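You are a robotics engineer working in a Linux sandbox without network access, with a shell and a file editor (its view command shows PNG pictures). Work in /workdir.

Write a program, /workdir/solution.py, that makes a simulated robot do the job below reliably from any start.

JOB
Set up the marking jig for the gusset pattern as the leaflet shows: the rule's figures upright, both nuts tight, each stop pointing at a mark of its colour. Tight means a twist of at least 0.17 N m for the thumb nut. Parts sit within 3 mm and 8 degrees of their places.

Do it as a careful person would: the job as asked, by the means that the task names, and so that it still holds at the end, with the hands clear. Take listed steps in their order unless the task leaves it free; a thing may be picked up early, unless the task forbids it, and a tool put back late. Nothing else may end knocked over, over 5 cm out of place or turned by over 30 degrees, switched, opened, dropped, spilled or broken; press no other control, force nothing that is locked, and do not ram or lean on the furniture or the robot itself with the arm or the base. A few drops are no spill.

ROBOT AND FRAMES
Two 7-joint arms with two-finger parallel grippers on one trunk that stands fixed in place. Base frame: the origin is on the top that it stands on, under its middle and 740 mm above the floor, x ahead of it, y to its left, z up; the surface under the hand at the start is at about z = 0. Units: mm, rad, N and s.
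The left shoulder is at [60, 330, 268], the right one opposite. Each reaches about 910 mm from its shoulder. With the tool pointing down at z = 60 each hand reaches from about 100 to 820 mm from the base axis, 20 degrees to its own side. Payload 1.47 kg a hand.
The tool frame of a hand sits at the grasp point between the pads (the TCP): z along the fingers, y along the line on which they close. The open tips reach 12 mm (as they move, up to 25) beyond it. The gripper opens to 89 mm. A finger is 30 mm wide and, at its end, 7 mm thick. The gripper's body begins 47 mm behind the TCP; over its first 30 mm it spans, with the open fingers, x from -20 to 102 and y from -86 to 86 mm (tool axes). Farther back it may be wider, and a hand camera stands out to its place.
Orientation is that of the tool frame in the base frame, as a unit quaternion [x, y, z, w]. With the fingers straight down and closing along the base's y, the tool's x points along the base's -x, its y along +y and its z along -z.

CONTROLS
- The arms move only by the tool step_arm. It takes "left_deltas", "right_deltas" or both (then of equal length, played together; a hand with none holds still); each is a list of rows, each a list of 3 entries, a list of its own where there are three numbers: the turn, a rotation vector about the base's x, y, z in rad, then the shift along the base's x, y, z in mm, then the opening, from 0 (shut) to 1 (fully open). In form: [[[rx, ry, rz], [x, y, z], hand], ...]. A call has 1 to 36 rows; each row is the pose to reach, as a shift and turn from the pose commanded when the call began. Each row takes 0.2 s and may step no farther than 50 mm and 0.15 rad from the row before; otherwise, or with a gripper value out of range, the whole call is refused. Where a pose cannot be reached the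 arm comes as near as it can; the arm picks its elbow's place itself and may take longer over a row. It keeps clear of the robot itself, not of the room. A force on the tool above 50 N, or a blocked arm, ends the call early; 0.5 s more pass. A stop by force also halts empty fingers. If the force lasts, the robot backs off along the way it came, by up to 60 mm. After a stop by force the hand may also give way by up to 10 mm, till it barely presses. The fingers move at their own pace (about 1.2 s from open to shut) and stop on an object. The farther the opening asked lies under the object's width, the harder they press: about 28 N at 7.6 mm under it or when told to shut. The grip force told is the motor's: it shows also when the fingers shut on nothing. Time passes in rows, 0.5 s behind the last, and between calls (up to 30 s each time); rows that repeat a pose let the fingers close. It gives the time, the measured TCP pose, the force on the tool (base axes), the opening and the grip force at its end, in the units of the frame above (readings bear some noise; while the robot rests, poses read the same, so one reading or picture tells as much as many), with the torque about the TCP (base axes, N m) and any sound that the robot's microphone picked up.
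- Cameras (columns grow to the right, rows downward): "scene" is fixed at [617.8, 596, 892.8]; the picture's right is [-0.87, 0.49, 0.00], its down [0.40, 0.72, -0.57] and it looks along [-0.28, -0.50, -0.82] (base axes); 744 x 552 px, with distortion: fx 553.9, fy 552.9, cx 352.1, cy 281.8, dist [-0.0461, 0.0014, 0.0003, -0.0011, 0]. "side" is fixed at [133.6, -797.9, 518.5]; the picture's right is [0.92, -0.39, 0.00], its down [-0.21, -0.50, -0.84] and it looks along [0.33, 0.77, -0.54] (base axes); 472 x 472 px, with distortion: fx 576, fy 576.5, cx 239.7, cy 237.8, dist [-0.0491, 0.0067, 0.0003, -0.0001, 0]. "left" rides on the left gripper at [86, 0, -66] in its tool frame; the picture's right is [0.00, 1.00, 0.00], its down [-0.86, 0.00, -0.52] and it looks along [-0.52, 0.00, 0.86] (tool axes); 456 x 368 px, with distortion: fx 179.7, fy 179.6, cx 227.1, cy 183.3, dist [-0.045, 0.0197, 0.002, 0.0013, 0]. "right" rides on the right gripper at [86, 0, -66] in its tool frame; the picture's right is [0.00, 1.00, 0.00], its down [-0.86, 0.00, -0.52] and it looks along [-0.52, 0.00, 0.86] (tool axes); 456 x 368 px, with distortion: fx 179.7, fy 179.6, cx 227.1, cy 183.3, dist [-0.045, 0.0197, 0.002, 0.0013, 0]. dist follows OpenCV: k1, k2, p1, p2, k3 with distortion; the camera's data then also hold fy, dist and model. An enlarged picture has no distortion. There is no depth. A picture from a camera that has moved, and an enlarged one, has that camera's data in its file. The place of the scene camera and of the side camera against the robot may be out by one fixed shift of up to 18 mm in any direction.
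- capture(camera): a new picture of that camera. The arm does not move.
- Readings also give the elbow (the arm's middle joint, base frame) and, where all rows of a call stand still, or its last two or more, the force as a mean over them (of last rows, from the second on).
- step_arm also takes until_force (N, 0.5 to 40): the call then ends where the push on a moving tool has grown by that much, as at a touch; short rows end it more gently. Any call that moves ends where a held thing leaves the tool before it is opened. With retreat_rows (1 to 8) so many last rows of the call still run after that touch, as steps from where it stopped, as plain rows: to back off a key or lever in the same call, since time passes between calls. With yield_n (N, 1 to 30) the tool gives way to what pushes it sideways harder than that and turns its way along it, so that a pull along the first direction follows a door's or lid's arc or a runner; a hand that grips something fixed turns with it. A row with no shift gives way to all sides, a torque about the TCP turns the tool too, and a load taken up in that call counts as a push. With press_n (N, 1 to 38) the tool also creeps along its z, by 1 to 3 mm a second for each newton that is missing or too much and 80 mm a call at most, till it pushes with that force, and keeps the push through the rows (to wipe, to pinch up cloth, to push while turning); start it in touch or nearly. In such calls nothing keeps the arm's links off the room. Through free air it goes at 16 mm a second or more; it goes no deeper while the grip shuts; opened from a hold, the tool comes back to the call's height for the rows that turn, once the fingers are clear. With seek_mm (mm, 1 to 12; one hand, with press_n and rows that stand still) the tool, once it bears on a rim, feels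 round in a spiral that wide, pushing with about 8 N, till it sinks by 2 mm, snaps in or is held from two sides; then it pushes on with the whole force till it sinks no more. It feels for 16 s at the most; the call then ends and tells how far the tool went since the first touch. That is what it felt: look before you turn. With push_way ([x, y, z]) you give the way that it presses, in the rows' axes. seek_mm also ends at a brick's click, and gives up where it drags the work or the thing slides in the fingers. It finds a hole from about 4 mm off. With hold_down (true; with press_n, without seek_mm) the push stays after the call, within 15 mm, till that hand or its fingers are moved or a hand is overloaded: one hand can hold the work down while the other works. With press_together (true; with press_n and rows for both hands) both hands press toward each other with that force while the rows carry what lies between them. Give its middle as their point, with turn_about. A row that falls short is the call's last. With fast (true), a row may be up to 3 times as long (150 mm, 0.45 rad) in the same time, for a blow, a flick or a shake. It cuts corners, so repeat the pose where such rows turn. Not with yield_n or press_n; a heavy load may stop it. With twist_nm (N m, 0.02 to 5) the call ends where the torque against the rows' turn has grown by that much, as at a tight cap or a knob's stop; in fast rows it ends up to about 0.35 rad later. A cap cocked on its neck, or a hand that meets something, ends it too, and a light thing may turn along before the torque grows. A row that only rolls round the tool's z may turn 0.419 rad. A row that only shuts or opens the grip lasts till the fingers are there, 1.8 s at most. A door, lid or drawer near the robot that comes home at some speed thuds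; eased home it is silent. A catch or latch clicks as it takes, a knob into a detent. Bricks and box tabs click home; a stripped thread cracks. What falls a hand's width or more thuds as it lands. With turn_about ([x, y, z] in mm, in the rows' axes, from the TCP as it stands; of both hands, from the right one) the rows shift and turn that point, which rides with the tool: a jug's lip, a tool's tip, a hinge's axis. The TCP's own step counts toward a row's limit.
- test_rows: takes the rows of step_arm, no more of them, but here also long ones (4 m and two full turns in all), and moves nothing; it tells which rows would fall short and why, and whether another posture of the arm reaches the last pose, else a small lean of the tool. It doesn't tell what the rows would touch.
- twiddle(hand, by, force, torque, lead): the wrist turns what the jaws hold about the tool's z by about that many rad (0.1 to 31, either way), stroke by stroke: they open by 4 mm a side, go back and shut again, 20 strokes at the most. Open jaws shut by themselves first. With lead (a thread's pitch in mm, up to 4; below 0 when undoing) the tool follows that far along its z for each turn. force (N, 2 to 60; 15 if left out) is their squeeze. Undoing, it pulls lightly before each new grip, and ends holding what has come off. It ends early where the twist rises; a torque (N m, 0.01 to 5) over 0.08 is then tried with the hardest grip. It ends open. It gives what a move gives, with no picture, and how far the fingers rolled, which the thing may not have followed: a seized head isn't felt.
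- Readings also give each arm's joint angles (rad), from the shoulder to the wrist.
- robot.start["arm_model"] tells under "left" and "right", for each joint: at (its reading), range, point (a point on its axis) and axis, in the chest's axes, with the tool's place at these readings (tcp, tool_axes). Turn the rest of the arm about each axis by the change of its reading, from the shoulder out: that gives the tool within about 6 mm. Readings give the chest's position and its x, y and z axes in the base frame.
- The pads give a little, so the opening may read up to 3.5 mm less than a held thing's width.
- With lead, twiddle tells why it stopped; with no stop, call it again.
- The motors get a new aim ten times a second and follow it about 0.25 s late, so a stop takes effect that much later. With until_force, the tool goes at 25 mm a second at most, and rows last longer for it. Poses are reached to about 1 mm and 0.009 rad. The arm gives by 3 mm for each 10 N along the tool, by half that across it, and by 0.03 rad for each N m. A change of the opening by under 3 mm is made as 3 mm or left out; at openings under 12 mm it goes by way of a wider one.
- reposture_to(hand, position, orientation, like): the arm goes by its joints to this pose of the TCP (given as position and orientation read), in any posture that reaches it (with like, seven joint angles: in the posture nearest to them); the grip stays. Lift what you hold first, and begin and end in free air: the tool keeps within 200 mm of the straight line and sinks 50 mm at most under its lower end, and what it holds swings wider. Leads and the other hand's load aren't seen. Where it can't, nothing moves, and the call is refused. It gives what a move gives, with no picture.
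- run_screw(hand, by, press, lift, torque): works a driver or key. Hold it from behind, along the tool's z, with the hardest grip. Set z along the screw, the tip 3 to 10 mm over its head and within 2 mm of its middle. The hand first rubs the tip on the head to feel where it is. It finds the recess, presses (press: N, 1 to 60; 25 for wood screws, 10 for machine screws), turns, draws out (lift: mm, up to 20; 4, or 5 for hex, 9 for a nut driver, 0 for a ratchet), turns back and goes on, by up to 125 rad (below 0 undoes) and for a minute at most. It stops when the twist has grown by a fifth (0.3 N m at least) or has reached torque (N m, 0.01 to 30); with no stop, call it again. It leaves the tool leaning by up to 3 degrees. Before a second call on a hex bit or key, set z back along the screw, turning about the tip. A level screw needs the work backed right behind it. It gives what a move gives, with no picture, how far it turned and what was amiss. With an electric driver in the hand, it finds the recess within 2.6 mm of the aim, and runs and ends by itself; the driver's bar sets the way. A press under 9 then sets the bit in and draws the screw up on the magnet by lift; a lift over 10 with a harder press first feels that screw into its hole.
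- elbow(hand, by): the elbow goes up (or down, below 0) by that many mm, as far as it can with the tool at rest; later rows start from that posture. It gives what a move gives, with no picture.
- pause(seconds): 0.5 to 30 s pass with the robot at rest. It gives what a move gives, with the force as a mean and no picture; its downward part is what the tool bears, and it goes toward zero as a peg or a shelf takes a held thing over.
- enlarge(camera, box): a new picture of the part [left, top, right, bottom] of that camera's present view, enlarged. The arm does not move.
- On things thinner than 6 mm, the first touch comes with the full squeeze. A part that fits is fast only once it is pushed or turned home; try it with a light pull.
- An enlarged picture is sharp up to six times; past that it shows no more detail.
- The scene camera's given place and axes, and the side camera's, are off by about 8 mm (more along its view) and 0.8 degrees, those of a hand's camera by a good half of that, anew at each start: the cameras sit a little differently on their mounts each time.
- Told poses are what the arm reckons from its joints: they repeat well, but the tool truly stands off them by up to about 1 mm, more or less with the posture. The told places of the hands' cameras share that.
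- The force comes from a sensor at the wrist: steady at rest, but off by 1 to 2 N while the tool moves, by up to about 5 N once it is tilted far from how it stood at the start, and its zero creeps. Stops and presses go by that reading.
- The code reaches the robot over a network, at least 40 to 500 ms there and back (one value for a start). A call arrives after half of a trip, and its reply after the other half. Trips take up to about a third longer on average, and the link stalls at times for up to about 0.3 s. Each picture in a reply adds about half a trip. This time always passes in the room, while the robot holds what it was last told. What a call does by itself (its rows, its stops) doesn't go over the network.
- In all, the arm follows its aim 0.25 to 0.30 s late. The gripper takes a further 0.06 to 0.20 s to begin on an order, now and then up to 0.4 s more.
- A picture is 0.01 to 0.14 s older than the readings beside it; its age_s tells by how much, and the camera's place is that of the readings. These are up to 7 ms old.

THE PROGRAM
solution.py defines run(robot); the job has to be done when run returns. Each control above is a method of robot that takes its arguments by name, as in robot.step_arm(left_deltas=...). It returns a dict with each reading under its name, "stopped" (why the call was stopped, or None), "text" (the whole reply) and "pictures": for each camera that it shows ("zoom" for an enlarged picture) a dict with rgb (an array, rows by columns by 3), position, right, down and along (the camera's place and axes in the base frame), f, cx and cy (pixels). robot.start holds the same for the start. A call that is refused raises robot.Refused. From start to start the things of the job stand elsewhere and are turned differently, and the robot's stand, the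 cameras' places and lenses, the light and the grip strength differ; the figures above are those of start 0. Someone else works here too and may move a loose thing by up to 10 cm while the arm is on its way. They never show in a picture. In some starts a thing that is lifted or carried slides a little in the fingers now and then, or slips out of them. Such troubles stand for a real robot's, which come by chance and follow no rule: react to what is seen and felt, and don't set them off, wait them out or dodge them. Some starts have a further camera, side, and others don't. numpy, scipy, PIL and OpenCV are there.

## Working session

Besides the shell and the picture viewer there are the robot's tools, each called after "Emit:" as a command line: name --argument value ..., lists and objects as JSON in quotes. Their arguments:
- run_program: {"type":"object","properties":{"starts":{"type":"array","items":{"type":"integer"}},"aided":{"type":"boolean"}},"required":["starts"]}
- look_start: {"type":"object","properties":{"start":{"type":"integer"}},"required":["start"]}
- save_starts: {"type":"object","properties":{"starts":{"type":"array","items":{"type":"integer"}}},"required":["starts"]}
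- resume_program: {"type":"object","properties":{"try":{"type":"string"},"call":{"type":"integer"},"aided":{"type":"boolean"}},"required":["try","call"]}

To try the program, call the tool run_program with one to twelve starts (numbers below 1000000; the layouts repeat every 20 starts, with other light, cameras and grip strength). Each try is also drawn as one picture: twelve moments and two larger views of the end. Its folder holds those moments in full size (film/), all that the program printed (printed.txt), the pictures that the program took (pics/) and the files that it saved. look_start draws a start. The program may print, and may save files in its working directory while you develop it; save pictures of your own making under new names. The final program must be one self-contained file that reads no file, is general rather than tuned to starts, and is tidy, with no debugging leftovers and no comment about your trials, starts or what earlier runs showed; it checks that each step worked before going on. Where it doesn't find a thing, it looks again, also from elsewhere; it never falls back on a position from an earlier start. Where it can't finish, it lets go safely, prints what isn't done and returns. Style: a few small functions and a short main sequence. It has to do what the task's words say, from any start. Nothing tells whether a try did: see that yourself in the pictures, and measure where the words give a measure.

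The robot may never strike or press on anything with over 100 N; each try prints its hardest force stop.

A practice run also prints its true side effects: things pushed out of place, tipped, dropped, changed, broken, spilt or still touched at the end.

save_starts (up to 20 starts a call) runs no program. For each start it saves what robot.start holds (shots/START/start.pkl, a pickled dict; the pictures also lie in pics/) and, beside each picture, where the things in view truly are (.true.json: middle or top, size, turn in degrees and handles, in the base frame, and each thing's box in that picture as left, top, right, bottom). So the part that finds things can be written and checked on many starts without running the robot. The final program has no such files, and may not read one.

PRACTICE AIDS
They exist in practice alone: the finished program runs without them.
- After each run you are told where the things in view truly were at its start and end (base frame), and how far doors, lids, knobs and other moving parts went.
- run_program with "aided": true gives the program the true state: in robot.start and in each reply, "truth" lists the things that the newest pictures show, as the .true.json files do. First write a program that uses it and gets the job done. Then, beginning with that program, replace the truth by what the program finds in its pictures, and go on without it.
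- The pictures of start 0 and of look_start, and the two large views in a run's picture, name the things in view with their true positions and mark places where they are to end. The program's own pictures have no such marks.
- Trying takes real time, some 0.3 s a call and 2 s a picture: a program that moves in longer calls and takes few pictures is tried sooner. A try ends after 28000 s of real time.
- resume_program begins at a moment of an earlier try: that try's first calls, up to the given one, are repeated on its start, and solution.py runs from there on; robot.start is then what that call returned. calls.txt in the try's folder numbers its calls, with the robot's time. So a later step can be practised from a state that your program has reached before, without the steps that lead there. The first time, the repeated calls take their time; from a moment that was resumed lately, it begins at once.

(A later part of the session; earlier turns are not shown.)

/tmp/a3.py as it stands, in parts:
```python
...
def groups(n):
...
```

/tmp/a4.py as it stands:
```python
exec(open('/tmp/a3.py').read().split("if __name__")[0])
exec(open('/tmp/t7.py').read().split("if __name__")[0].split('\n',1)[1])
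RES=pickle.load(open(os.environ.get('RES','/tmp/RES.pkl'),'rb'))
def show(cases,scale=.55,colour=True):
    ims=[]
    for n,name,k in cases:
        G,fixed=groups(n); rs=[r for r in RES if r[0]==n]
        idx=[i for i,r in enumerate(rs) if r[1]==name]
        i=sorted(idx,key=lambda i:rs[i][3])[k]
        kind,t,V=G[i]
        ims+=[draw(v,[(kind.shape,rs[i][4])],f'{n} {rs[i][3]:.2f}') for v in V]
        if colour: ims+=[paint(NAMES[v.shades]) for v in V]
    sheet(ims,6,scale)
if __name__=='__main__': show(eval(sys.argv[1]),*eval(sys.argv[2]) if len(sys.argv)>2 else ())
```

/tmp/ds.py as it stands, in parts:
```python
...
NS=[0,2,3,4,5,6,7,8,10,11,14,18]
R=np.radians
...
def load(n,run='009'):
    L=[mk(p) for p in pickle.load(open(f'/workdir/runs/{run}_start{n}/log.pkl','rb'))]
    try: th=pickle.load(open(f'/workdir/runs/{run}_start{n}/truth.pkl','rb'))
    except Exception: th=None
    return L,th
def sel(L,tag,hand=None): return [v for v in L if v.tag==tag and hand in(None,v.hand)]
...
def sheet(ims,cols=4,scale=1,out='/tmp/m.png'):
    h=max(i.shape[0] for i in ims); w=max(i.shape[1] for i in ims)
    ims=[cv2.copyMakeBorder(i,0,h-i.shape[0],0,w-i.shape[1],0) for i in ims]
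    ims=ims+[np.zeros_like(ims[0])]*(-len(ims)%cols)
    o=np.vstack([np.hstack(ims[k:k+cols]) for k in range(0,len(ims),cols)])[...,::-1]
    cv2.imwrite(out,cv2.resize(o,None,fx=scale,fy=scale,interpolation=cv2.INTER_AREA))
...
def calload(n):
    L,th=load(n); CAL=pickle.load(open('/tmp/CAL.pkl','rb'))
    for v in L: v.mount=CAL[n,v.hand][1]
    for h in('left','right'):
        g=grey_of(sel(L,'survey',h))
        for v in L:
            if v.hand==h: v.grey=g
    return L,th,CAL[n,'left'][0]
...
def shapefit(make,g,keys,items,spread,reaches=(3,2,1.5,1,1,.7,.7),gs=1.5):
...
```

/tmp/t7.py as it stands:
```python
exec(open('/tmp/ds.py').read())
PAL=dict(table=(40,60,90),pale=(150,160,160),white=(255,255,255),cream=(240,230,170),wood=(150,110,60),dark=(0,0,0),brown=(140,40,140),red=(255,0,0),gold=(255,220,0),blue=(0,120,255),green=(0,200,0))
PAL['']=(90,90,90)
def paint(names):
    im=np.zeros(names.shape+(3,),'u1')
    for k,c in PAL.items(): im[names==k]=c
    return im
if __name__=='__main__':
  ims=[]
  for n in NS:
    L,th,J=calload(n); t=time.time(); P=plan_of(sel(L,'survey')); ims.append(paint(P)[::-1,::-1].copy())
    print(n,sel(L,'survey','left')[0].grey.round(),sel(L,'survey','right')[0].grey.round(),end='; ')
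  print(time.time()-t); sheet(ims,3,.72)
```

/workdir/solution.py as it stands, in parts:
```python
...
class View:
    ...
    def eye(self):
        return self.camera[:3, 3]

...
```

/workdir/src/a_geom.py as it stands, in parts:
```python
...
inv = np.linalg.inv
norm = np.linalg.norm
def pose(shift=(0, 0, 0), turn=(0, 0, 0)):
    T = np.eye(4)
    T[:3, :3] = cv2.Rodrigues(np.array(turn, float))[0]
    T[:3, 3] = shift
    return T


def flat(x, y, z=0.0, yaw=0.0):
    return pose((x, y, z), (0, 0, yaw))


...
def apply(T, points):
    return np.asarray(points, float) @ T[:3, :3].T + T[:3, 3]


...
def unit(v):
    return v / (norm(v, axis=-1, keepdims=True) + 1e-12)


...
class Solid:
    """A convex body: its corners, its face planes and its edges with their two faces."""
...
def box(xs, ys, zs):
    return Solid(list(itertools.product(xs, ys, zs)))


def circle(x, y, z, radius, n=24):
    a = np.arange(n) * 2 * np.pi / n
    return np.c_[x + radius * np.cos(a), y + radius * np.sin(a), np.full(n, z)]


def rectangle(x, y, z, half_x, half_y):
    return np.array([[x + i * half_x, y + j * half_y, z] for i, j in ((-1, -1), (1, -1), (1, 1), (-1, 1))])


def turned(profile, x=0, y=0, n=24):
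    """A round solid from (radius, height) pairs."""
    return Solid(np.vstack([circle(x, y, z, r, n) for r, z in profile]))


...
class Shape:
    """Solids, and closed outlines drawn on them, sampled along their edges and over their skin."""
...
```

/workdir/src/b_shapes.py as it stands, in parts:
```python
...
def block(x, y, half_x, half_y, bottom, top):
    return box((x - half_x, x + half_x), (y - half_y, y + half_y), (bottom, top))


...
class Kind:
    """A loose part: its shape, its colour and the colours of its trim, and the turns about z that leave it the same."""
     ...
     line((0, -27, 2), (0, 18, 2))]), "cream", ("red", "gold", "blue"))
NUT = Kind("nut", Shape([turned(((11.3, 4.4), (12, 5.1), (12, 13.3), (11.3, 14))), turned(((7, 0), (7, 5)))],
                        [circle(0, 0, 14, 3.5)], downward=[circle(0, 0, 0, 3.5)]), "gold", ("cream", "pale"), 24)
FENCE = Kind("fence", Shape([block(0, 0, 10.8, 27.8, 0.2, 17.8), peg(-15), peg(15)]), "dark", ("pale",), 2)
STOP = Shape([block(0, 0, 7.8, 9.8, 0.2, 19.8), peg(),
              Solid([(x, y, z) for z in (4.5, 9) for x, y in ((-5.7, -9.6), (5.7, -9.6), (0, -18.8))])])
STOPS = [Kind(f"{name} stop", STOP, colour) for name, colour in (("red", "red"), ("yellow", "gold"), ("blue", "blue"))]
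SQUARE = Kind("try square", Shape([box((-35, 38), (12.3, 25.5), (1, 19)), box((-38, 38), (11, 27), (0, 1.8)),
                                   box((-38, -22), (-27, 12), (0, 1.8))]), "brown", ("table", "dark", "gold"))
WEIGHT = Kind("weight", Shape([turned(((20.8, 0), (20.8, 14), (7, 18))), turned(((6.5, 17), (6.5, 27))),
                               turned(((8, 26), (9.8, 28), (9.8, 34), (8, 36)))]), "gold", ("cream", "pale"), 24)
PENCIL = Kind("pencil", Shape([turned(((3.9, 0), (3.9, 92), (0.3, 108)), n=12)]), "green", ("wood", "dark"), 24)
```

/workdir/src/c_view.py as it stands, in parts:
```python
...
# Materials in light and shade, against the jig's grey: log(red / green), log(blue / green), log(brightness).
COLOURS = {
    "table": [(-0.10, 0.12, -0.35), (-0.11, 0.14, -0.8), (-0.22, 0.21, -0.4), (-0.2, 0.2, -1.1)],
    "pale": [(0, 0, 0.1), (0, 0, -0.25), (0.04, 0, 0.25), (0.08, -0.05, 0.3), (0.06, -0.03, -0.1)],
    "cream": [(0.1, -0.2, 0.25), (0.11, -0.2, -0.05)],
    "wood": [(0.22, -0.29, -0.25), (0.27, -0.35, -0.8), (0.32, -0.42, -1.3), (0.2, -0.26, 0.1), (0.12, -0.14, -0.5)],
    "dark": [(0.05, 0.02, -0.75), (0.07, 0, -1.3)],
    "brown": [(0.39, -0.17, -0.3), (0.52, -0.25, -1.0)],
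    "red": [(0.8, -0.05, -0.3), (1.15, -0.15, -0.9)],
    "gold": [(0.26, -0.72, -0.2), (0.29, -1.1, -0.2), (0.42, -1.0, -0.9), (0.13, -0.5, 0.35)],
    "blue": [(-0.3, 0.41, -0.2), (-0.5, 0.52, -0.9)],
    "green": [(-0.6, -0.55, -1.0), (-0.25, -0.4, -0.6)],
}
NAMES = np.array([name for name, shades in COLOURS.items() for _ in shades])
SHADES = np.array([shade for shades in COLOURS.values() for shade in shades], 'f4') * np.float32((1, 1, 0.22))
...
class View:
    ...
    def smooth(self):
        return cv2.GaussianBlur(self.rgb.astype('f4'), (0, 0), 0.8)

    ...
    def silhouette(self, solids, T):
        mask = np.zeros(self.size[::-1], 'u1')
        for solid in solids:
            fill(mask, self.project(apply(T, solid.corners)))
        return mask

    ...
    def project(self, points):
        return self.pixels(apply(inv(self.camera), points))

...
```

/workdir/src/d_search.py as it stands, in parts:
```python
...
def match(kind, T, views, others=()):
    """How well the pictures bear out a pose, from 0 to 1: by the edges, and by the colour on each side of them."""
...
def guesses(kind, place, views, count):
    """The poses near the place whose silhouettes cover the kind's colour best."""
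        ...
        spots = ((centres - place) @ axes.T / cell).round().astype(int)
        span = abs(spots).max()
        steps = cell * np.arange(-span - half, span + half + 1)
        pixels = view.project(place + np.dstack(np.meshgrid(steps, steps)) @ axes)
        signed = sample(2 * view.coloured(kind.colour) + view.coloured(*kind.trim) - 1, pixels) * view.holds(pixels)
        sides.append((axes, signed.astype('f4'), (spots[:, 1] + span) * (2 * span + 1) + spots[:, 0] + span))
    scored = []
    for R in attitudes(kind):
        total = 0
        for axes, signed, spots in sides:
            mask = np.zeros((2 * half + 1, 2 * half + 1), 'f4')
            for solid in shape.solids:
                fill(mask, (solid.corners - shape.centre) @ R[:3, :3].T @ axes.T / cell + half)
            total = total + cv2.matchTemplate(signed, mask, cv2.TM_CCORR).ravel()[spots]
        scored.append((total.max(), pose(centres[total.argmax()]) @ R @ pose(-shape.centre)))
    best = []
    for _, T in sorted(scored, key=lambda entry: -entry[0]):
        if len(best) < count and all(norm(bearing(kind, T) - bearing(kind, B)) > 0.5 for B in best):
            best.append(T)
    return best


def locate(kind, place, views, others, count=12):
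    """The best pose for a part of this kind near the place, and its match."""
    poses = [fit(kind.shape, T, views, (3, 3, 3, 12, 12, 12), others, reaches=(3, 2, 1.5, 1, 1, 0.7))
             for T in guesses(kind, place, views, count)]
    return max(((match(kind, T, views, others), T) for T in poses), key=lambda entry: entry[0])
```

```bash
cd /workdir; cp /tmp/CAL2.pkl /tmp/CAL.pkl; cat > /tmp/a7.py <<'E'
exec(open('/tmp/a3.py').read().split("if __name__")[0])
RES=pickle.load(open('/tmp/RES.pkl','rb'))
from scipy.cluster.vq import kmeans2
D={}
for n in NS:
    G,fixed=groups(n); rs=[r for r in RES if r[0]==n]
    for (kind,t,V),r in zip(G,rs):
        T=r[4]
        if kind in (SQUARE,WEIGHT,PENCIL):
            T=flat(*t['centre'][:2],t['foot_top_z'][0],R(t['yaw'])); T=fit(kind.shape,T,V,(2,2,1,1,1,2),fixed)
        elif r[3]<.62: continue
        for v in V:
            m=cv2.erode(v.silhouette(kind.shape.solids[:1],T),np.ones((7,7),'u1'))>0
            light=np.log(v.smooth[m]/np.float32(v.grey)+.04); 
            if not len(light): continue
            light=light[np.random.randint(len(light),size=200)]
            D.setdefault(kind.name,[]).append(np.c_[light[:,0]-light[:,1],light[:,2]-light[:,1],light.mean(1)])
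    L,th,J=calload(n)
    for v in sel(L,'tray'):
        light=np.log(v.smooth/np.float32(v.grey)+.04); tint=np.dstack([light[...,0]-light[...,1],light[...,2]-light[...,1],light.mean(2)])
        for c in('table','wood'):
            m=cv2.erode(cv2.morphologyEx((NAMES[v.shades]==c).astype('u1'),cv2.MORPH_CLOSE,np.ones((3,3),'u1')),np.ones((5,5),'u1'))>0; m[250:]=0
            if m.sum(): D.setdefault(c,[]).append(tint[m][np.random.randint(m.sum(),size=200)])
im=np.zeros((900,1400,3),'u1')
COL={'red stop':(255,0,0),'yellow stop':(255,255,0),'blue stop':(0,150,255),'fence':(255,255,255),'nut':(255,160,0),'try square':(255,0,255),'weight':(200,120,0),'pencil':(0,255,0),'table':(0,255,255),'wood':(150,110,90)}
for k,d in D.items():
    d=np.vstack(d); c,l=kmeans2(d*(1,1,.3),6,minit='++',seed=1); 
    print(k,[(tuple((c[i]/(1,1,.3)).round(2).tolist()),round(100*np.mean(l==i))) for i in np.argsort(-c[:,2])])
    for p in d[np.random.randint(len(d),size=5000)]:
        a=(int(300+p[0]*330),int(250-p[1]*400)); b=(int(1080+(p[0]-p[1])*190),int(150-p[2]*300))
        for q in(a,b):
            if 0<=q[0]<1400 and 0<=q[1]<900: im[q[1],q[0]]=COL[k]
cv2.imwrite('/tmp/m.png',cv2.dilate(im,np.ones((2,2),'u1'))[...,::-1])
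E
export OMP_NUM_THREADS=1 OPENBLAS_NUM_THREADS=1 PYTHONUNBUFFERED=1; python3 /tmp/a3.py | tail -8; python3 /tmp/a7.py
```

```text
red stop [0.6  0.85 0.91] 1.4
yellow stop [0.81 0.91 0.93] 1.4
blue stop [0.48 0.7  0.92] 1.5
fence [0.57 0.78 0.82] 1.3
nut [0.69 0.84 0.9 ] 0.9
try square [0.38 0.63 0.79] 1.9
weight [0.72 0.81 0.87] 1.1
pencil [0.74 0.8  0.87] 0.9
fence [((0.06, 0.01, -0.5), 17), ((0.06, 0.01, -0.67), 48), ((0.06, 0.0, -1.01), 15), ((-0.88, -0.52, -1.06), 1), ((0.13, -0.1, -1.32), 11), ((0.02, 0.03, -1.37), 7)]
pencil [((0.27, -0.35, -0.29), 33), ((-0.32, -0.57, -0.79), 11), ((-0.05, -0.54, -0.82), 5), ((-0.52, -0.61, -0.95), 18), ((-0.7, -0.58, -0.99), 24), ((-0.95, -0.58, -1.07), 9)]
try square [((0.14, -0.32, 0.43), 1), ((0.27, -0.63, 0.02), 3), ((0.35, -0.41, -0.28), 2), ((0.39, -0.18, -0.34), 64), ((0.41, -0.3, -0.99), 11), ((0.49, -0.4, -1.36), 19)]
weight [((0.07, -0.28, 0.41), 3), ((0.17, -0.55, 0.38), 8), ((0.28, -0.7, 0.07), 33), ((0.3, -0.74, -0.4), 35), ((0.43, -0.95, -0.82), 12), ((0.49, -1.24, -1.02), 9)]
red stop [((0.8, -0.06, -0.22), 19), ((0.93, -0.08, -0.35), 30), ((1.07, -0.12, -0.5), 22), ((0.83, -0.31, -0.9), 10), ((1.05, -0.29, -1.0), 10), ((1.15, -0.08, -1.06), 10)]
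yellow stop [((0.28, -0.9, -0.02), 24), ((0.27, -0.76, -0.07), 16), ((0.29, -1.08, -0.13), 27), ((0.34, -1.25, -0.57), 15), ((0.34, -1.03, -0.74), 12), ((0.36, -1.49, -0.79), 6)]
blue stop [((-0.28, 0.39, -0.13), 27), ((-0.35, 0.43, -0.31), 27), ((-0.45, 0.48, -0.47), 22), ((-0.02, 0.24, -0.78), 9), ((-0.2, 0.37, -0.87), 9), ((-0.58, 0.52, -1.02), 7)]
nut [((0.12, -0.36, 0.5), 12), ((0.28, -0.72, -0.18), 62), ((0.4, -0.88, -0.84), 10), ((0.29, -0.65, -0.89), 7), ((0.49, -1.17, -1.17), 8), ((0.16, -0.26, -1.23), 2)]
table [((-0.08, 0.11, -0.25), 22), ((-0.11, 0.12, -0.33), 26), ((-0.07, 0.1, -0.38), 25), ((-0.1, 0.11, -0.46), 20), ((-0.1, 0.11, -0.68), 6), ((-0.26, -0.06, -1.35), 0)]
wood [((0.23, -0.3, -0.01), 24), ((0.29, -0.35, -0.17), 12), ((0.24, -0.3, -0.21), 37), ((0.25, -0.3, -0.46), 23), ((0.08, -0.1, -0.57), 1), ((0.32, -0.4, -0.89), 3)]
```

View /tmp/m.png

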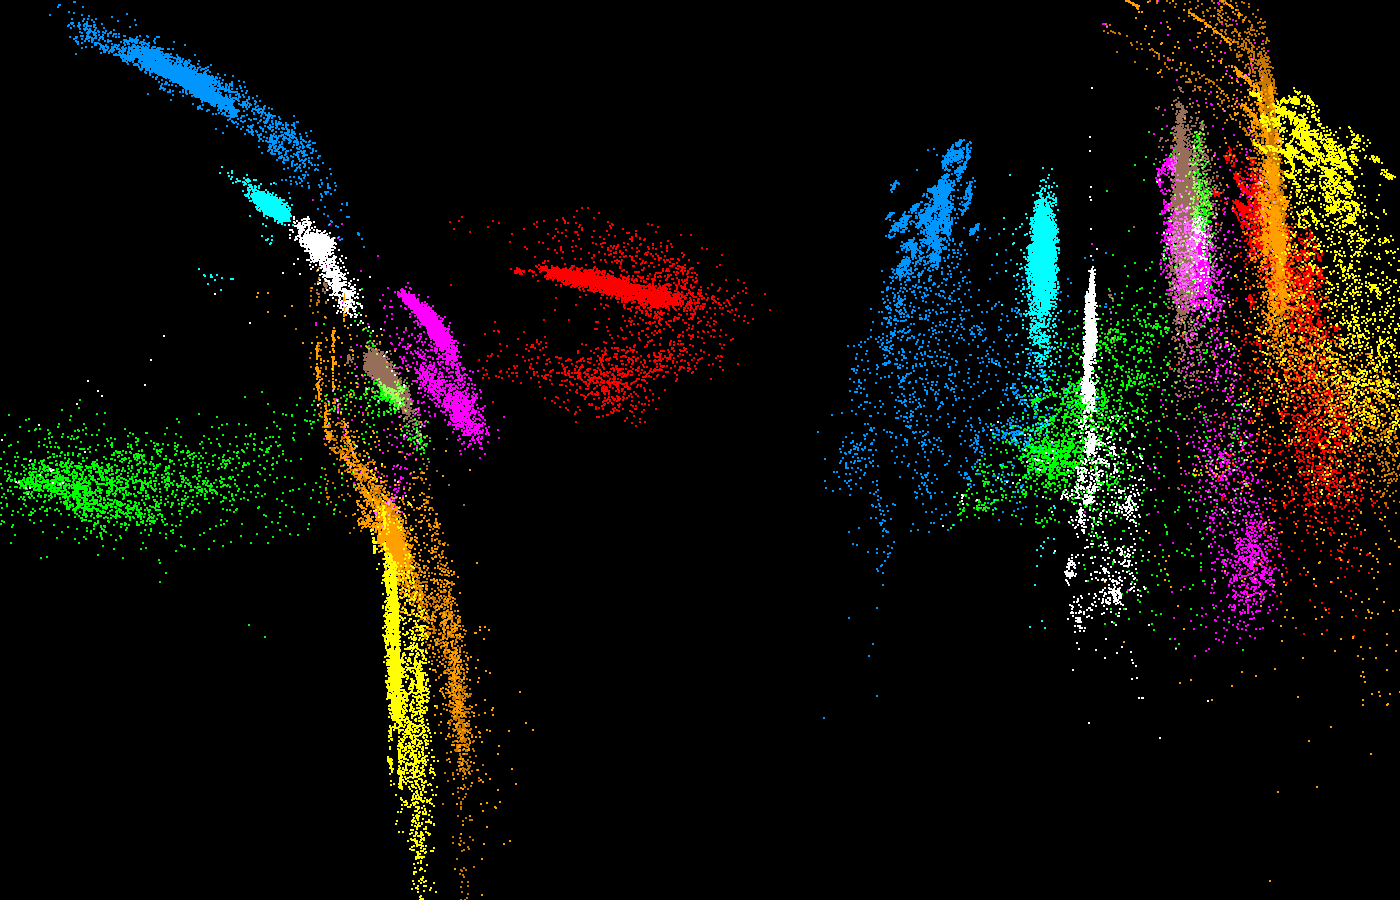

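```bash
cd /workdir; python3 - <<'E'
s=open('src/c_view.py').read()
a=s.index('COLOURS = {'); b=s.index('NAMES =')
s=s[:a]+'''COLOURS = {
    "table": [(-0.09, 0.11, -0.35), (-0.11, 0.13, -0.8), (-0.22, 0.21, -0.4), (-0.2, 0.18, -1.1)],
    "pale": [(0, 0, 0.1), (0, 0, -0.25), (0.04, 0, 0.25), (0.08, -0.05, 0.3), (0.06, -0.03, -0.1)],
    "cream": [(0.1, -0.2, 0.25), (0.11, -0.2, -0.05)],
    "wood": [(0.24, -0.3, -0.25), (0.28, -0.36, -0.8), (0.32, -0.44, -1.2), (0.2, -0.26, 0.1), (0.14, -0.17, -0.5)],
    "dark": [(0.06, 0.01, -0.6), (0.03, 0.02, -1.3), (0.12, -0.08, -1.3)],
    "brown": [(0.39, -0.18, -0.3), (0.41, -0.29, -1.0), (0.49, -0.39, -1.35)],
    "red": [(0.8, -0.05, -0.3), (1.15, -0.15, -0.9), (0.85, -0.3, -0.9)],
    "gold": [(0.27, -0.72, -0.2), (0.29, -1.1, -0.2), (0.42, -1.0, -0.9), (0.13, -0.45, 0.4), (0.3, -0.68, -0.9)],
    "blue": [(-0.3, 0.41, -0.2), (-0.5, 0.52, -0.9), (-0.18, 0.36, -0.85), (-0.02, 0.25, -0.8)],
    "green": [(-0.65, -0.57, -1.0), (-0.25, -0.52, -0.8)],
}
'''+s[b:]
open('src/c_view.py','w').write(s)
s=open('src/d_search.py').read()
s=s.replace('''        total = 0
        for axes, signed, spots in sides:
            mask''','''        total = np.where(centres[:, 2] + ((shape.corners - shape.centre) @ R[2, :3]).min() < -2, -np.inf, 0)
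        for axes, signed, spots in sides:
            mask''')
open('src/d_search.py','w').write(s)
E
export OMP_NUM_THREADS=1 OPENBLAS_NUM_THREADS=1 PYTHONUNBUFFERED=1; python3 /tmp/a3.py
```

```text
0 pencil 0.8 [ 0.4 -0.3 -4.6] 1 0 0
0 try square 0.65 [-0.2  0.7  2. ] 1 0 -1
0 weight 0.75 [-1.7  0.5  1.4] 6 0 0
0 weight 0.77 [-0.3  1.   1.4] 5 0 0
2 weight 0.7 [ 0.3 -1.  -0.1] 6 0 0
2 weight 0.75 [-1.4 -1.4 -0.5] 6 0 0
3 fence 0.64 [1.3 2.9 3.1] 24 0 -1
3 pencil 0.75 [ 1.1  2.5 -2. ] 0 0 0
3 weight 0.68 [ 0.8 -1.  -1.5] 8 0 0
3 red stop 0.73 [0.7 0.4 1.5] 80 90 27
4 fence 0.65 [ 0.2 -0.6 -0. ] 89 90 61
4 pencil 0.7 [ 1.4 -0.6 -1. ] 1 0 0
4 try square 0.6 [-4.1 -2.  -2.5] 1 0 -1
4 weight 0.68 [ 3.   0.4 -2.2] 10 0 0
4 yellow stop 0.9 [ 1.7  0.2 -1.6] 1 0 0
4 yellow stop 0.84 [ 1.1  0.  -1.1] 5 0 0
4 blue stop 0.93 [ 1.5 -1.  -1.6] 0 0 0
4 nut 0.79 [ 1.1 -0.2 -0.9] 5 0 0
5 fence 0.85 [-1.4  1.2  2.3] 0 0 1
5 weight 0.65 [-1.1  0.6 -1.3] 10 0 0
6 pencil 0.8 [ 0.  1. -2.] 0 0 0
6 try square 0.49 [-0.7 -0.3  5. ] 19 0 5
6 weight 0.73 [ 0.3 -1.  -0.3] 8 0 0
7 try square 0.82 [-0.2  0.8 -2.4] 2 0 0
7 weight 0.71 [ 2.6  0.8 -0.9] 10 0 0
8 try square 0.81 [-0.1  0.2 -2.4] 1 0 0
10 pencil 0.74 [ 0.7 -0.3 -9.9] 179 0 0
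11 weight 0.68 [-1.7  1.2 -0.7] 6 0 0
11 weight 0.73 [-1.5 -0.5 -0.4] 7 0 0
14 pencil 0.75 [-0.2  0.5 -5.8] 0 0 0
14 try square 0.6 [0.5 0.6 0.7] 4 0 -2
14 weight 0.71 [-1.2 -0.8 -1.3] 7 0 0
14 weight 0.76 [0.6 0.1 1. ] 5 0 0
18 pencil 0.81 [-0.4 -0.9 -2. ] 0 0 0
18 try square 0.76 [-0.1  0.6 -2.6] 2 0 -1
18 weight 0.67 [ 0.7 -0.9 -1.9] 11 0 0
18 nut 0.81 [ 0.3 -0.2 -1.9] 24 28 0
red stop [0.73 0.89 0.94] 1.4
yellow stop [0.81 0.9  0.93] 1.4
blue stop [0.81 0.88 0.93] 1.5
fence [0.64 0.78 0.9 ] 1.3
nut [0.74 0.85 0.9 ] 0.9
try square [0.49 0.77 0.82] 2.0
weight [0.65 0.76 0.87] 1.1
pencil [0.7  0.8  0.82] 0.8
```

```bash
cd /workdir; python3 /tmp/a4.py "[(4,'weight',0),(18,'weight',0),(3,'fence',0),(4,'fence',0),(6,'try square',0),(4,'try square',0),(3,'red stop',0),(4,'nut',0)]" "(.55,False)"
```

```text
(no output)
```

View /tmp/m.png

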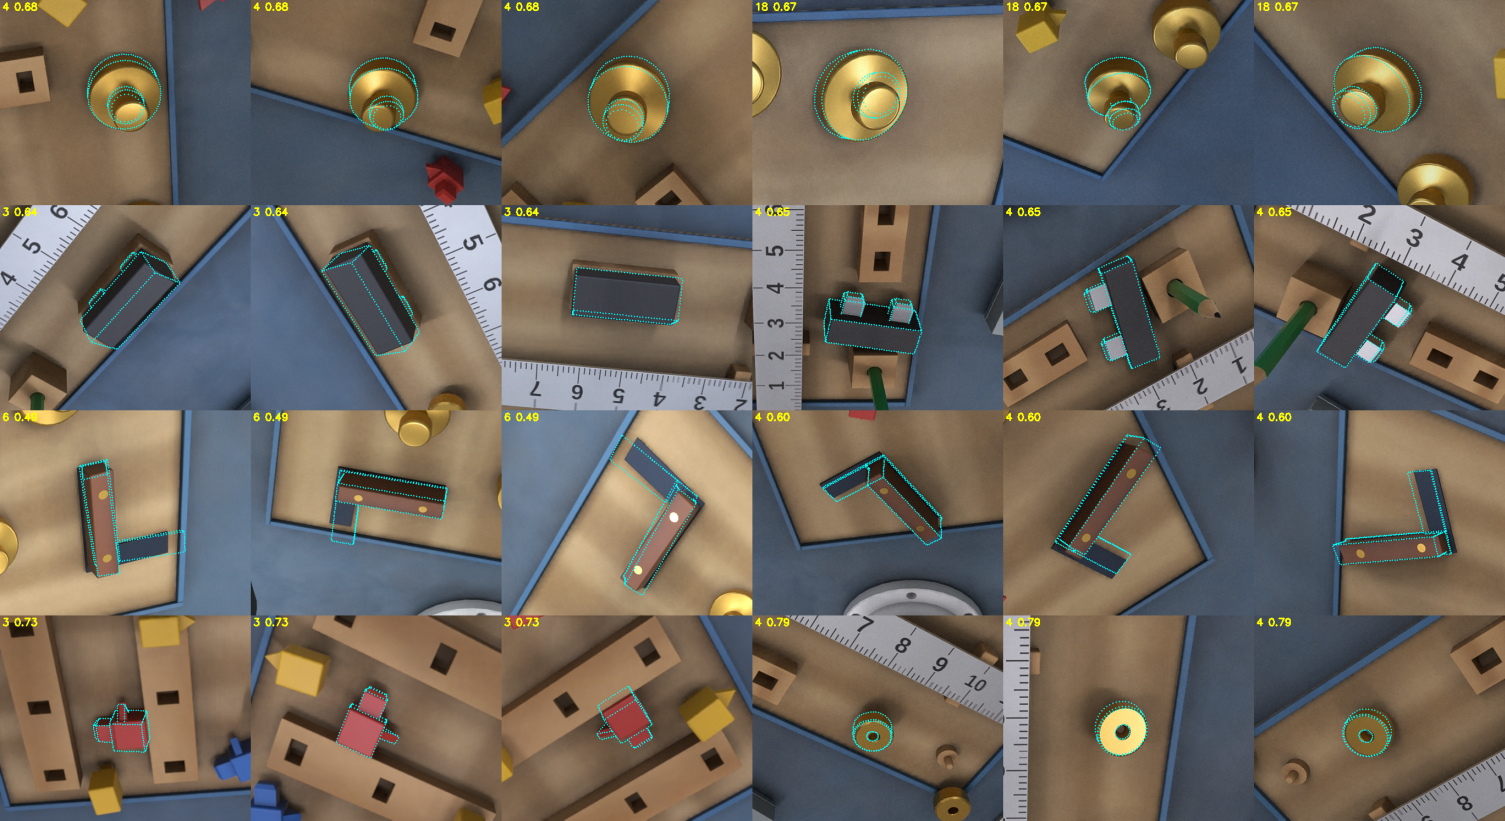

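```bash
cd /workdir; cat > /tmp/a8.py <<'E'
exec(open('/tmp/a3.py').read().split("if __name__")[0])
def crop(v,P,r,S=330):
    c=v.project(P); h=r*v.f/norm(P-v.eye); M=np.array([[S/2/h,0,S/2-c[0]*S/2/h],[0,S/2/h,S/2-c[1]*S/2/h]])
    im=cv2.warpAffine(v.rgb,M,(S,S),flags=cv2.INTER_CUBIC); return ((im/255)**.7*255).astype('u1')
def slant(v,P): return np.degrees(np.arccos(unit(v.eye-P)[2]))
if __name__=='__main__':
  ims=[]
  for name,r in(('weight',34),('try square',55)):
    c=[]
    for n in NS:
        G,fixed=groups(n)
        for kind,t,V in G:
            if kind.name==name: c+=[(slant(v,np.array(t['centre'])),n,v,np.array(t['centre'])) for v in V]
    c.sort(key=lambda e:-e[0]); print([(round(e[0]),e[1]) for e in c[:8]])
    ims+=[crop(e[2],e[3],r) for e in (c[:3]+c[-1:] if name=='weight' else c[:6]+c[-2:])]
  sheet(ims,4,1)
E
python3 /tmp/a8.py
```

```text
[(48, 5), (46, 0), (46, 10), (45, 2), (45, 11), (45, 14), (44, 7), (43, 6)]
[(46, 4), (45, 0), (45, 6), (44, 7), (43, 8), (43, 14), (43, 3), (43, 11)]
```

View /tmp/m.png

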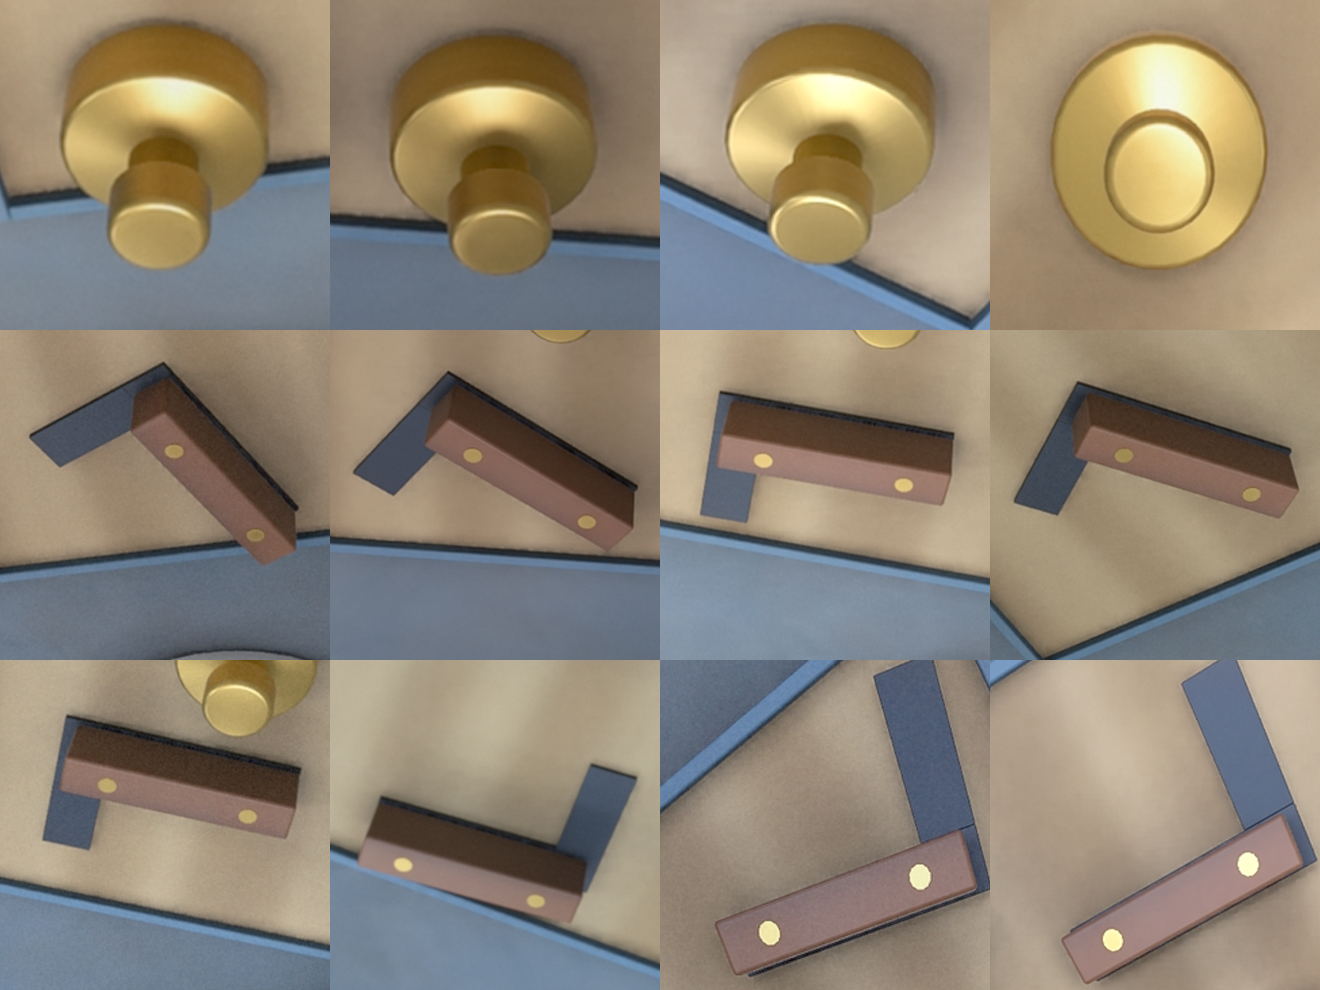

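```bash
cd /workdir; cat > /tmp/a9.py <<'E'
exec(open('/tmp/a3.py').read().split("if __name__")[0])
RES=pickle.load(open('/tmp/RES.pkl','rb'))
IT={}
for n in NS:
    G,fixed=groups(n); rs=[r for r in RES if r[0]==n]
    for (kind,t,V),r in zip(G,rs):
        T=r[4]
        if kind in (SQUARE,WEIGHT,PENCIL): T=flat(*t['centre'][:2],t['foot_top_z'][0],R(t['yaw']))
        elif r[3]<.75: continue
        IT.setdefault(kind.shape,[]).append([T,V,fixed])
def w(g): return Shape([turned(((g['r'],0),(g['r'],g['h']),(g['rn'],g['h2']))),turned(((g['rn'],g['h2']-1),(g['rn'],g['k0']+1))),turned(((g['rk'],g['k0']),(g['rk'],g['k1']-1),(g['rk']-1,g['k1'])))])
g=dict(r=20.8,h=13,rn=6.5,h2=15.5,k0=24,rk=9.3,k1=36)
for _ in range(2): sh=shapefit(w,g,list(g),IT[WEIGHT.shape][::2],(2,2,.7,.2,.2,.1))
def sq(g): return Shape([box((g['x0'],g['x1']),(g['y0'],g['y1']),(1,g['h'])),box((-38,38),(g['py'],27),(0,g['t'])),box((-38,g['bx']),(g['by'],g['py']+1),(0,g['t']))],[circle(g['c0'],g['cy'],g['h'],2.7),circle(g['c1'],g['cy'],g['h'],2.7)])
g=dict(x0=-35,x1=38,y0=12.3,y1=25.5,h=19,py=11,t=1.8,bx=-22,by=-27,c0=-21,c1=23,cy=19)
for _ in range(2): sh=shapefit(sq,g,list(g),IT[SQUARE.shape],(2,2,.7,.2,.2,2))
def pg(g,y=0): return Solid(np.vstack([rectangle(0,y,1,g['px'],g['py']),rectangle(0,y,g['pz'],g['px'],g['py']),rectangle(0,y,-12,g['qx'],g['qy'])]))
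def st(g): return Shape([block(0,0,g['x'],g['y'],g['z0'],g['z1']),pg(g),Solid([(x,y,z) for z in (g['a0'],g['a1']) for x,y in ((-g['ax'],-9.6),(g['ax'],-9.6),(0,g['ay']))])])
g=dict(x=7.8,y=9.8,z0=.2,z1=19.8,px=4,py=6,pz=-9.8,qx=2.5,qy=4.5,a0=4.5,a1=9,ax=5.7,ay=-18.8)
sh=shapefit(st,g,list(g),IT[STOP][::2],(1,1,1,3,3,3),reaches=(1,1,.7,.7,.5))
def fe(g): return Shape([block(0,0,g['x'],g['y'],g['z0'],g['z1']),pg(g,-15),pg(g,15)])
g=dict(x=10.8,y=27.8,z0=.2,z1=17.8,px=4,py=6,pz=-9.8,qx=2.5,qy=4.5)
sh=shapefit(fe,g,list(g),IT[FENCE.shape],(1,1,1,3,3,3),reaches=(1.5,1,1,.7,.7,.5))
def nu(g): return Shape([turned(((g['r']-.7,g['z0']),(g['r'],g['z0']+.7),(g['r'],g['z1']-.7),(g['r']-.7,g['z1']))),turned(((g['rh'],0),(g['rh'],g['z0']+.5)))],[circle(0,0,g['z1'],g['hole'])],downward=[circle(0,0,0,g['hole'])])
g=dict(r=12,z0=4.4,z1=14,rh=7,hole=3.5)
sh=shapefit(nu,g,list(g),IT[NUT.shape],(1,1,1,3,3,3),reaches=(1.5,1,1,.7,.7,.5))
E
export OMP_NUM_THREADS=1 OPENBLAS_NUM_THREADS=1 PYTHONUNBUFFERED=1; time python3 /tmp/a9.py
```

```text
{'r': 20.54, 'h': 14.12, 'rn': 6.85, 'h2': 15.5, 'k0': 25.22, 'rk': 9.55, 'k1': 36.48} [0.78 0.78 0.76 0.78 0.71 0.8  0.81 0.81 0.78 0.76 0.75 0.8 ]
{'r': 20.43, 'h': 14.56, 'rn': 6.83, 'h2': 15.5, 'k0': 25.45, 'rk': 9.57, 'k1': 36.65} [0.79 0.78 0.77 0.79 0.72 0.82 0.81 0.8  0.8  0.77 0.75 0.79]
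{'x0': -33.54, 'x1': 37.97, 'y0': 12.13, 'y1': 25.28, 'h': 18.13, 'py': 10.56, 't': 0.28, 'bx': -21.63, 'by': -27.5, 'c0': -19.95, 'c1': 24.12, 'cy': 18.59} [0.87 0.9  0.86 0.84 0.91 0.81 0.87 0.86 0.89 0.85 0.81 0.78]
{'x0': -33.53, 'x1': 37.93, 'y0': 12.1, 'y1': 25.28, 'h': 18.14, 'py': 10.49, 't': 0.16, 'bx': -21.61, 'by': -27.51, 'c0': -19.95, 'c1': 24.11, 'cy': 18.57} [0.87 0.9  0.86 0.84 0.91 0.82 0.88 0.87 0.88 0.85 0.81 0.77]
{'x': 7.75, 'y': 9.7, 'z0': 0.45, 'z1': 19.82, 'px': 4.02, 'py': 6.04, 'pz': -9.71, 'qx': 2.52, 'qy': 4.52, 'a0': 4.75, 'a1': 8.91, 'ax': 5.87, 'ay': -18.82} [0.89 0.85 0.85 0.82 0.88 0.88 0.86 0.88 0.82 0.86 0.89 0.81 0.88 0.88
 0.87 0.85 0.81 0.86 0.71 0.78 0.81 0.89 0.9  0.85 0.9  0.88 0.84 0.88
 0.78 0.87 0.91 0.92 0.86 0.84 0.86 0.89 0.8  0.82 0.84 0.77 0.76 0.76]
{'x': 10.7, 'y': 27.7, 'z0': 0.28, 'z1': 17.93, 'px': 3.57, 'py': 6.25, 'pz': -9.69, 'qx': 1.87, 'qy': 4.38} [0.89 0.84 0.81 0.83 0.86 0.69 0.93 0.76 0.76]
{'r': 11.99, 'z0': 3.52, 'z1': 13.67, 'rh': 7.34, 'hole': 3.57} [0.83 0.83 0.71 0.82 0.8  0.82 0.84 0.78 0.86 0.83 0.83]
real	0m24.344s
user	0m23.473s
sys	0m0.806s
```

```bash
cd /workdir; python3 - <<'E'
s=open('src/b_shapes.py').read()
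a=s.index('SQUARE = Kind'); b=s.index('PENCIL = Kind')
s=s[:a]+'''SQUARE = Kind("try square", Shape(
    [box((-33.5, 37.9), (12.1, 25.3), (0.5, 18.7)), box((-38, 38), (10.6, 27), (0, 1)), box((-38, -21.6), (-27.3, 12), (0, 1))],
    [circle(x, 18.6, 18.7, 2.7, 12) for x in (-20, 24)]), "brown", ("table", "dark", "gold"))
WEIGHT = Kind("weight", Shape([turned(((20.6, 0), (20.6, 14.3), (7, 15.3))), turned(((6.8, 14), (6.8, 26))),
                               turned(((9.6, 25), (9.6, 35.3), (8.6, 36.3)))]), "gold", ("cream", "pale"), 24)
'''+s[b:]
s=s.replace("turned(((11.3, 4.4), (12, 5.1), (12, 13.3), (11.3, 14))), turned(((7, 0), (7, 5)))","turned(((11.3, 3.8), (12, 4.5), (12, 13.2), (11.3, 13.9))), turned(((7.3, 0), (7.3, 5)))").replace("circle(0, 0, 14, 3.5)","circle(0, 0, 13.9, 3.5)")
s=s.replace("block(0, 0, 7.8, 9.8, 0.2, 19.8)","block(0, 0, 7.8, 9.75, 0.3, 19.8)").replace("for z in (4.5, 9) for x, y in ((-5.7, -9.6), (5.7, -9.6), (0, -18.8))","for z in (4.8, 9) for x, y in ((-5.9, -9.6), (5.9, -9.6), (0, -18.8))")
open('src/b_shapes.py','w').write(s)
s=open('src/d_search.py').read()
s=s.replace("> 0.5 for B in best","> 0.3 for B in best")
a=s.index('def locate(')
s=s[:a]+'''def locate(kind, place, views, others, count=30):
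    """The match and the pose of what looks most like a part of this kind near the place."""
    best = 0, None
    for rank, T in enumerate(guesses(kind, place, views, count)):
        T = fit(kind.shape, T, views, (3, 3, 3, 12, 12, 12), others, (3,), (2.5, 1.5, 1, 1, 0.7))
        merit = match(kind, T, views, others) * (apply(T, kind.shape.corners)[:, 2].min() > -3)
        best = max(best, (merit, T), key=lambda entry: entry[0])
        if best[0] > 0.88 and rank > 4:
            break
    return best
'''
open('src/d_search.py','w').write(s)
E
export OMP_NUM_THREADS=1 OPENBLAS_NUM_THREADS=1 PYTHONUNBUFFERED=1; time python3 /tmp/a3.py
```

```text
0 pencil 0.81 [ 0.3 -0.2 -4.6] 1 0 0
0 try square 0.64 [0.1 0.8 3. ] 2 0 -2
3 fence 0.76 [ 0.7  0.8 -0.3] 6 0 0
3 pencil 0.79 [ 0.9  2.5 -1.9] 0 0 0
4 fence 0.69 [-0.2 -0.6 -0.6] 90 90 75
4 yellow stop 0.9 [ 1.6  0.1 -1.6] 1 0 0
4 blue stop 0.93 [ 1.6 -1.  -1.6] 0 0 0
4 nut 0.79 [ 1.2 -0.2 -0.7] 6 0 0
5 fence 0.85 [-1.3  1.2  2.3] 0 0 1
5 weight 0.75 [ 0.1  0.2 -0.3] 4 0 0
5 nut 0.89 [-1.4  1.3  1.2] 8 11 0
6 fence 0.57 [ 1.9 -0.1  1.4] 19 13 -3
6 pencil 0.8 [ 0.1  0.9 -2. ] 0 0 0
8 try square 0.55 [ 1.4 -0.7 -0.9] 0 0 3
10 pencil 0.57 [ 0.7 -0.1 10.2] 1 0 0
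14 pencil 0.8 [ 0.4  0.8 -2.8] 0 0 0
red stop [0.83 0.89 0.94] 1.8
yellow stop [0.81 0.9  0.94] 1.5
blue stop [0.81 0.87 0.93] 2.2
fence [0.57 0.77 0.92] 2.6
nut [0.76 0.85 0.91] 1.7
try square [0.55 0.8  0.85] 3.7
weight [0.75 0.88 0.9 ] 2.0
pencil [0.57 0.81 0.82] 2.0
real	2m54.647s
user	5m17.404s
sys	0m3.451s
```

```bash
cd /workdir; python3 - <<'E'
s=open('src/d_search.py').read()
a=s.index('def locate(')
s=s[:a]+'''def best_fit(kind, starts, views, others, spread=(3, 3, 3, 12, 12, 12), axes=None):
    """The match and the pose of the best of the fits from these starts."""
    best = 0, starts[0]
    for rank, T in enumerate(starts):
        T = fit(kind.shape, T, views, spread, others, (3,) * (rank % 2), (2.5, 1.5, 1, 1, 0.7), axes)
        merit = match(kind, T, views, others) * (apply(T, kind.shape.corners)[:, 2].min() > -3)
        best = max(best, (merit, T), key=lambda entry: entry[0])
        if best[0] > 0.85 and rank > 4:
            break
    return best


def around(kind, T, spread, axes=None):
    """The pose, and others that lie one spread off it to each side."""
    A = np.eye(4) if axes is None else axes.copy()
    A[:3, 3] = apply(T, kind.shape.centre)
    steps = [np.zeros(6)] * 2 + [sign * step for step in np.diag(spread) if norm(step) > 1 for sign in (1, -1)]
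    return [A @ pose(step[:3], np.radians(step[3:])) @ inv(A) @ T for step in steps]


def locate(kind, place, views, others):
    """The match and the pose of what looks most like a part of this kind near the place."""
    best = best_fit(kind, guesses(kind, place, views, 30), views, others)
    for _ in range(2):
        if 0.4 < best[0] < 0.85:
            again = best_fit(kind, around(kind, best[1], (3, 3, 3, 9, 9, 9)), views, others)
            best = max(best, again, key=lambda entry: entry[0])
    return best
'''
open('src/d_search.py','w').write(s)
E
export OMP_NUM_THREADS=1 OPENBLAS_NUM_THREADS=1 PYTHONUNBUFFERED=1; time python3 /tmp/a3.py;  python3 /tmp/a4.py "[(6,'fence',0),(4,'fence',0),(8,'try square',0),(0,'try square',0)]" "(.5,True)"
```

```text
0 pencil 0.82 [ 0.3 -0.2 -5.1] 1 0 0
3 pencil 0.8 [ 0.6  2.5 -2.3] 1 0 0
4 fence 0.69 [ 0.1 -0.7 -0. ] 90 90 66
4 pencil 0.78 [ 0.5 -1.2 -3. ] 1 0 0
4 yellow stop 0.9 [ 1.7  0.1 -1.7] 1 0 0
4 blue stop 0.93 [ 1.6 -1.  -1.6] 0 0 0
4 nut 0.8 [ 1.  -0.1 -0.8] 6 0 0
5 fence 0.85 [-1.3  1.2  2.3] 0 0 1
5 nut 0.89 [-1.4  1.3  1.2] 8 11 0
6 pencil 0.83 [ 0.1  1.  -2.7] 0 0 0
7 pencil 0.84 [ 0.5  0.2 -3.1] 0 0 0
7 try square 0.86 [-0.2  0.7 -2.1] 1 0 0
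8 pencil 0.83 [-0.4 -0.6 -2.7] 0 0 0
11 pencil 0.83 [ 0.4 -0.3 -2.2] 0 0 0
14 pencil 0.75 [ 0.2  0.7 -9.9] 179 0 0
18 pencil 0.83 [-0.3 -0.9 -2.1] 0 0 0
18 try square 0.82 [-0.1  0.5 -2.5] 2 0 0
red stop [0.83 0.89 0.94] 1.4
yellow stop [0.82 0.9  0.94] 1.3
blue stop [0.81 0.87 0.93] 1.5
fence [0.69 0.8  0.92] 3.6
nut [0.76 0.86 0.91] 2.2
try square [0.8  0.83 0.87] 4.9
weight [0.83 0.87 0.91] 1.9
pencil [0.75 0.83 0.84] 3.3
real	3m2.024s
user	5m27.043s
sys	0m2.902s
```

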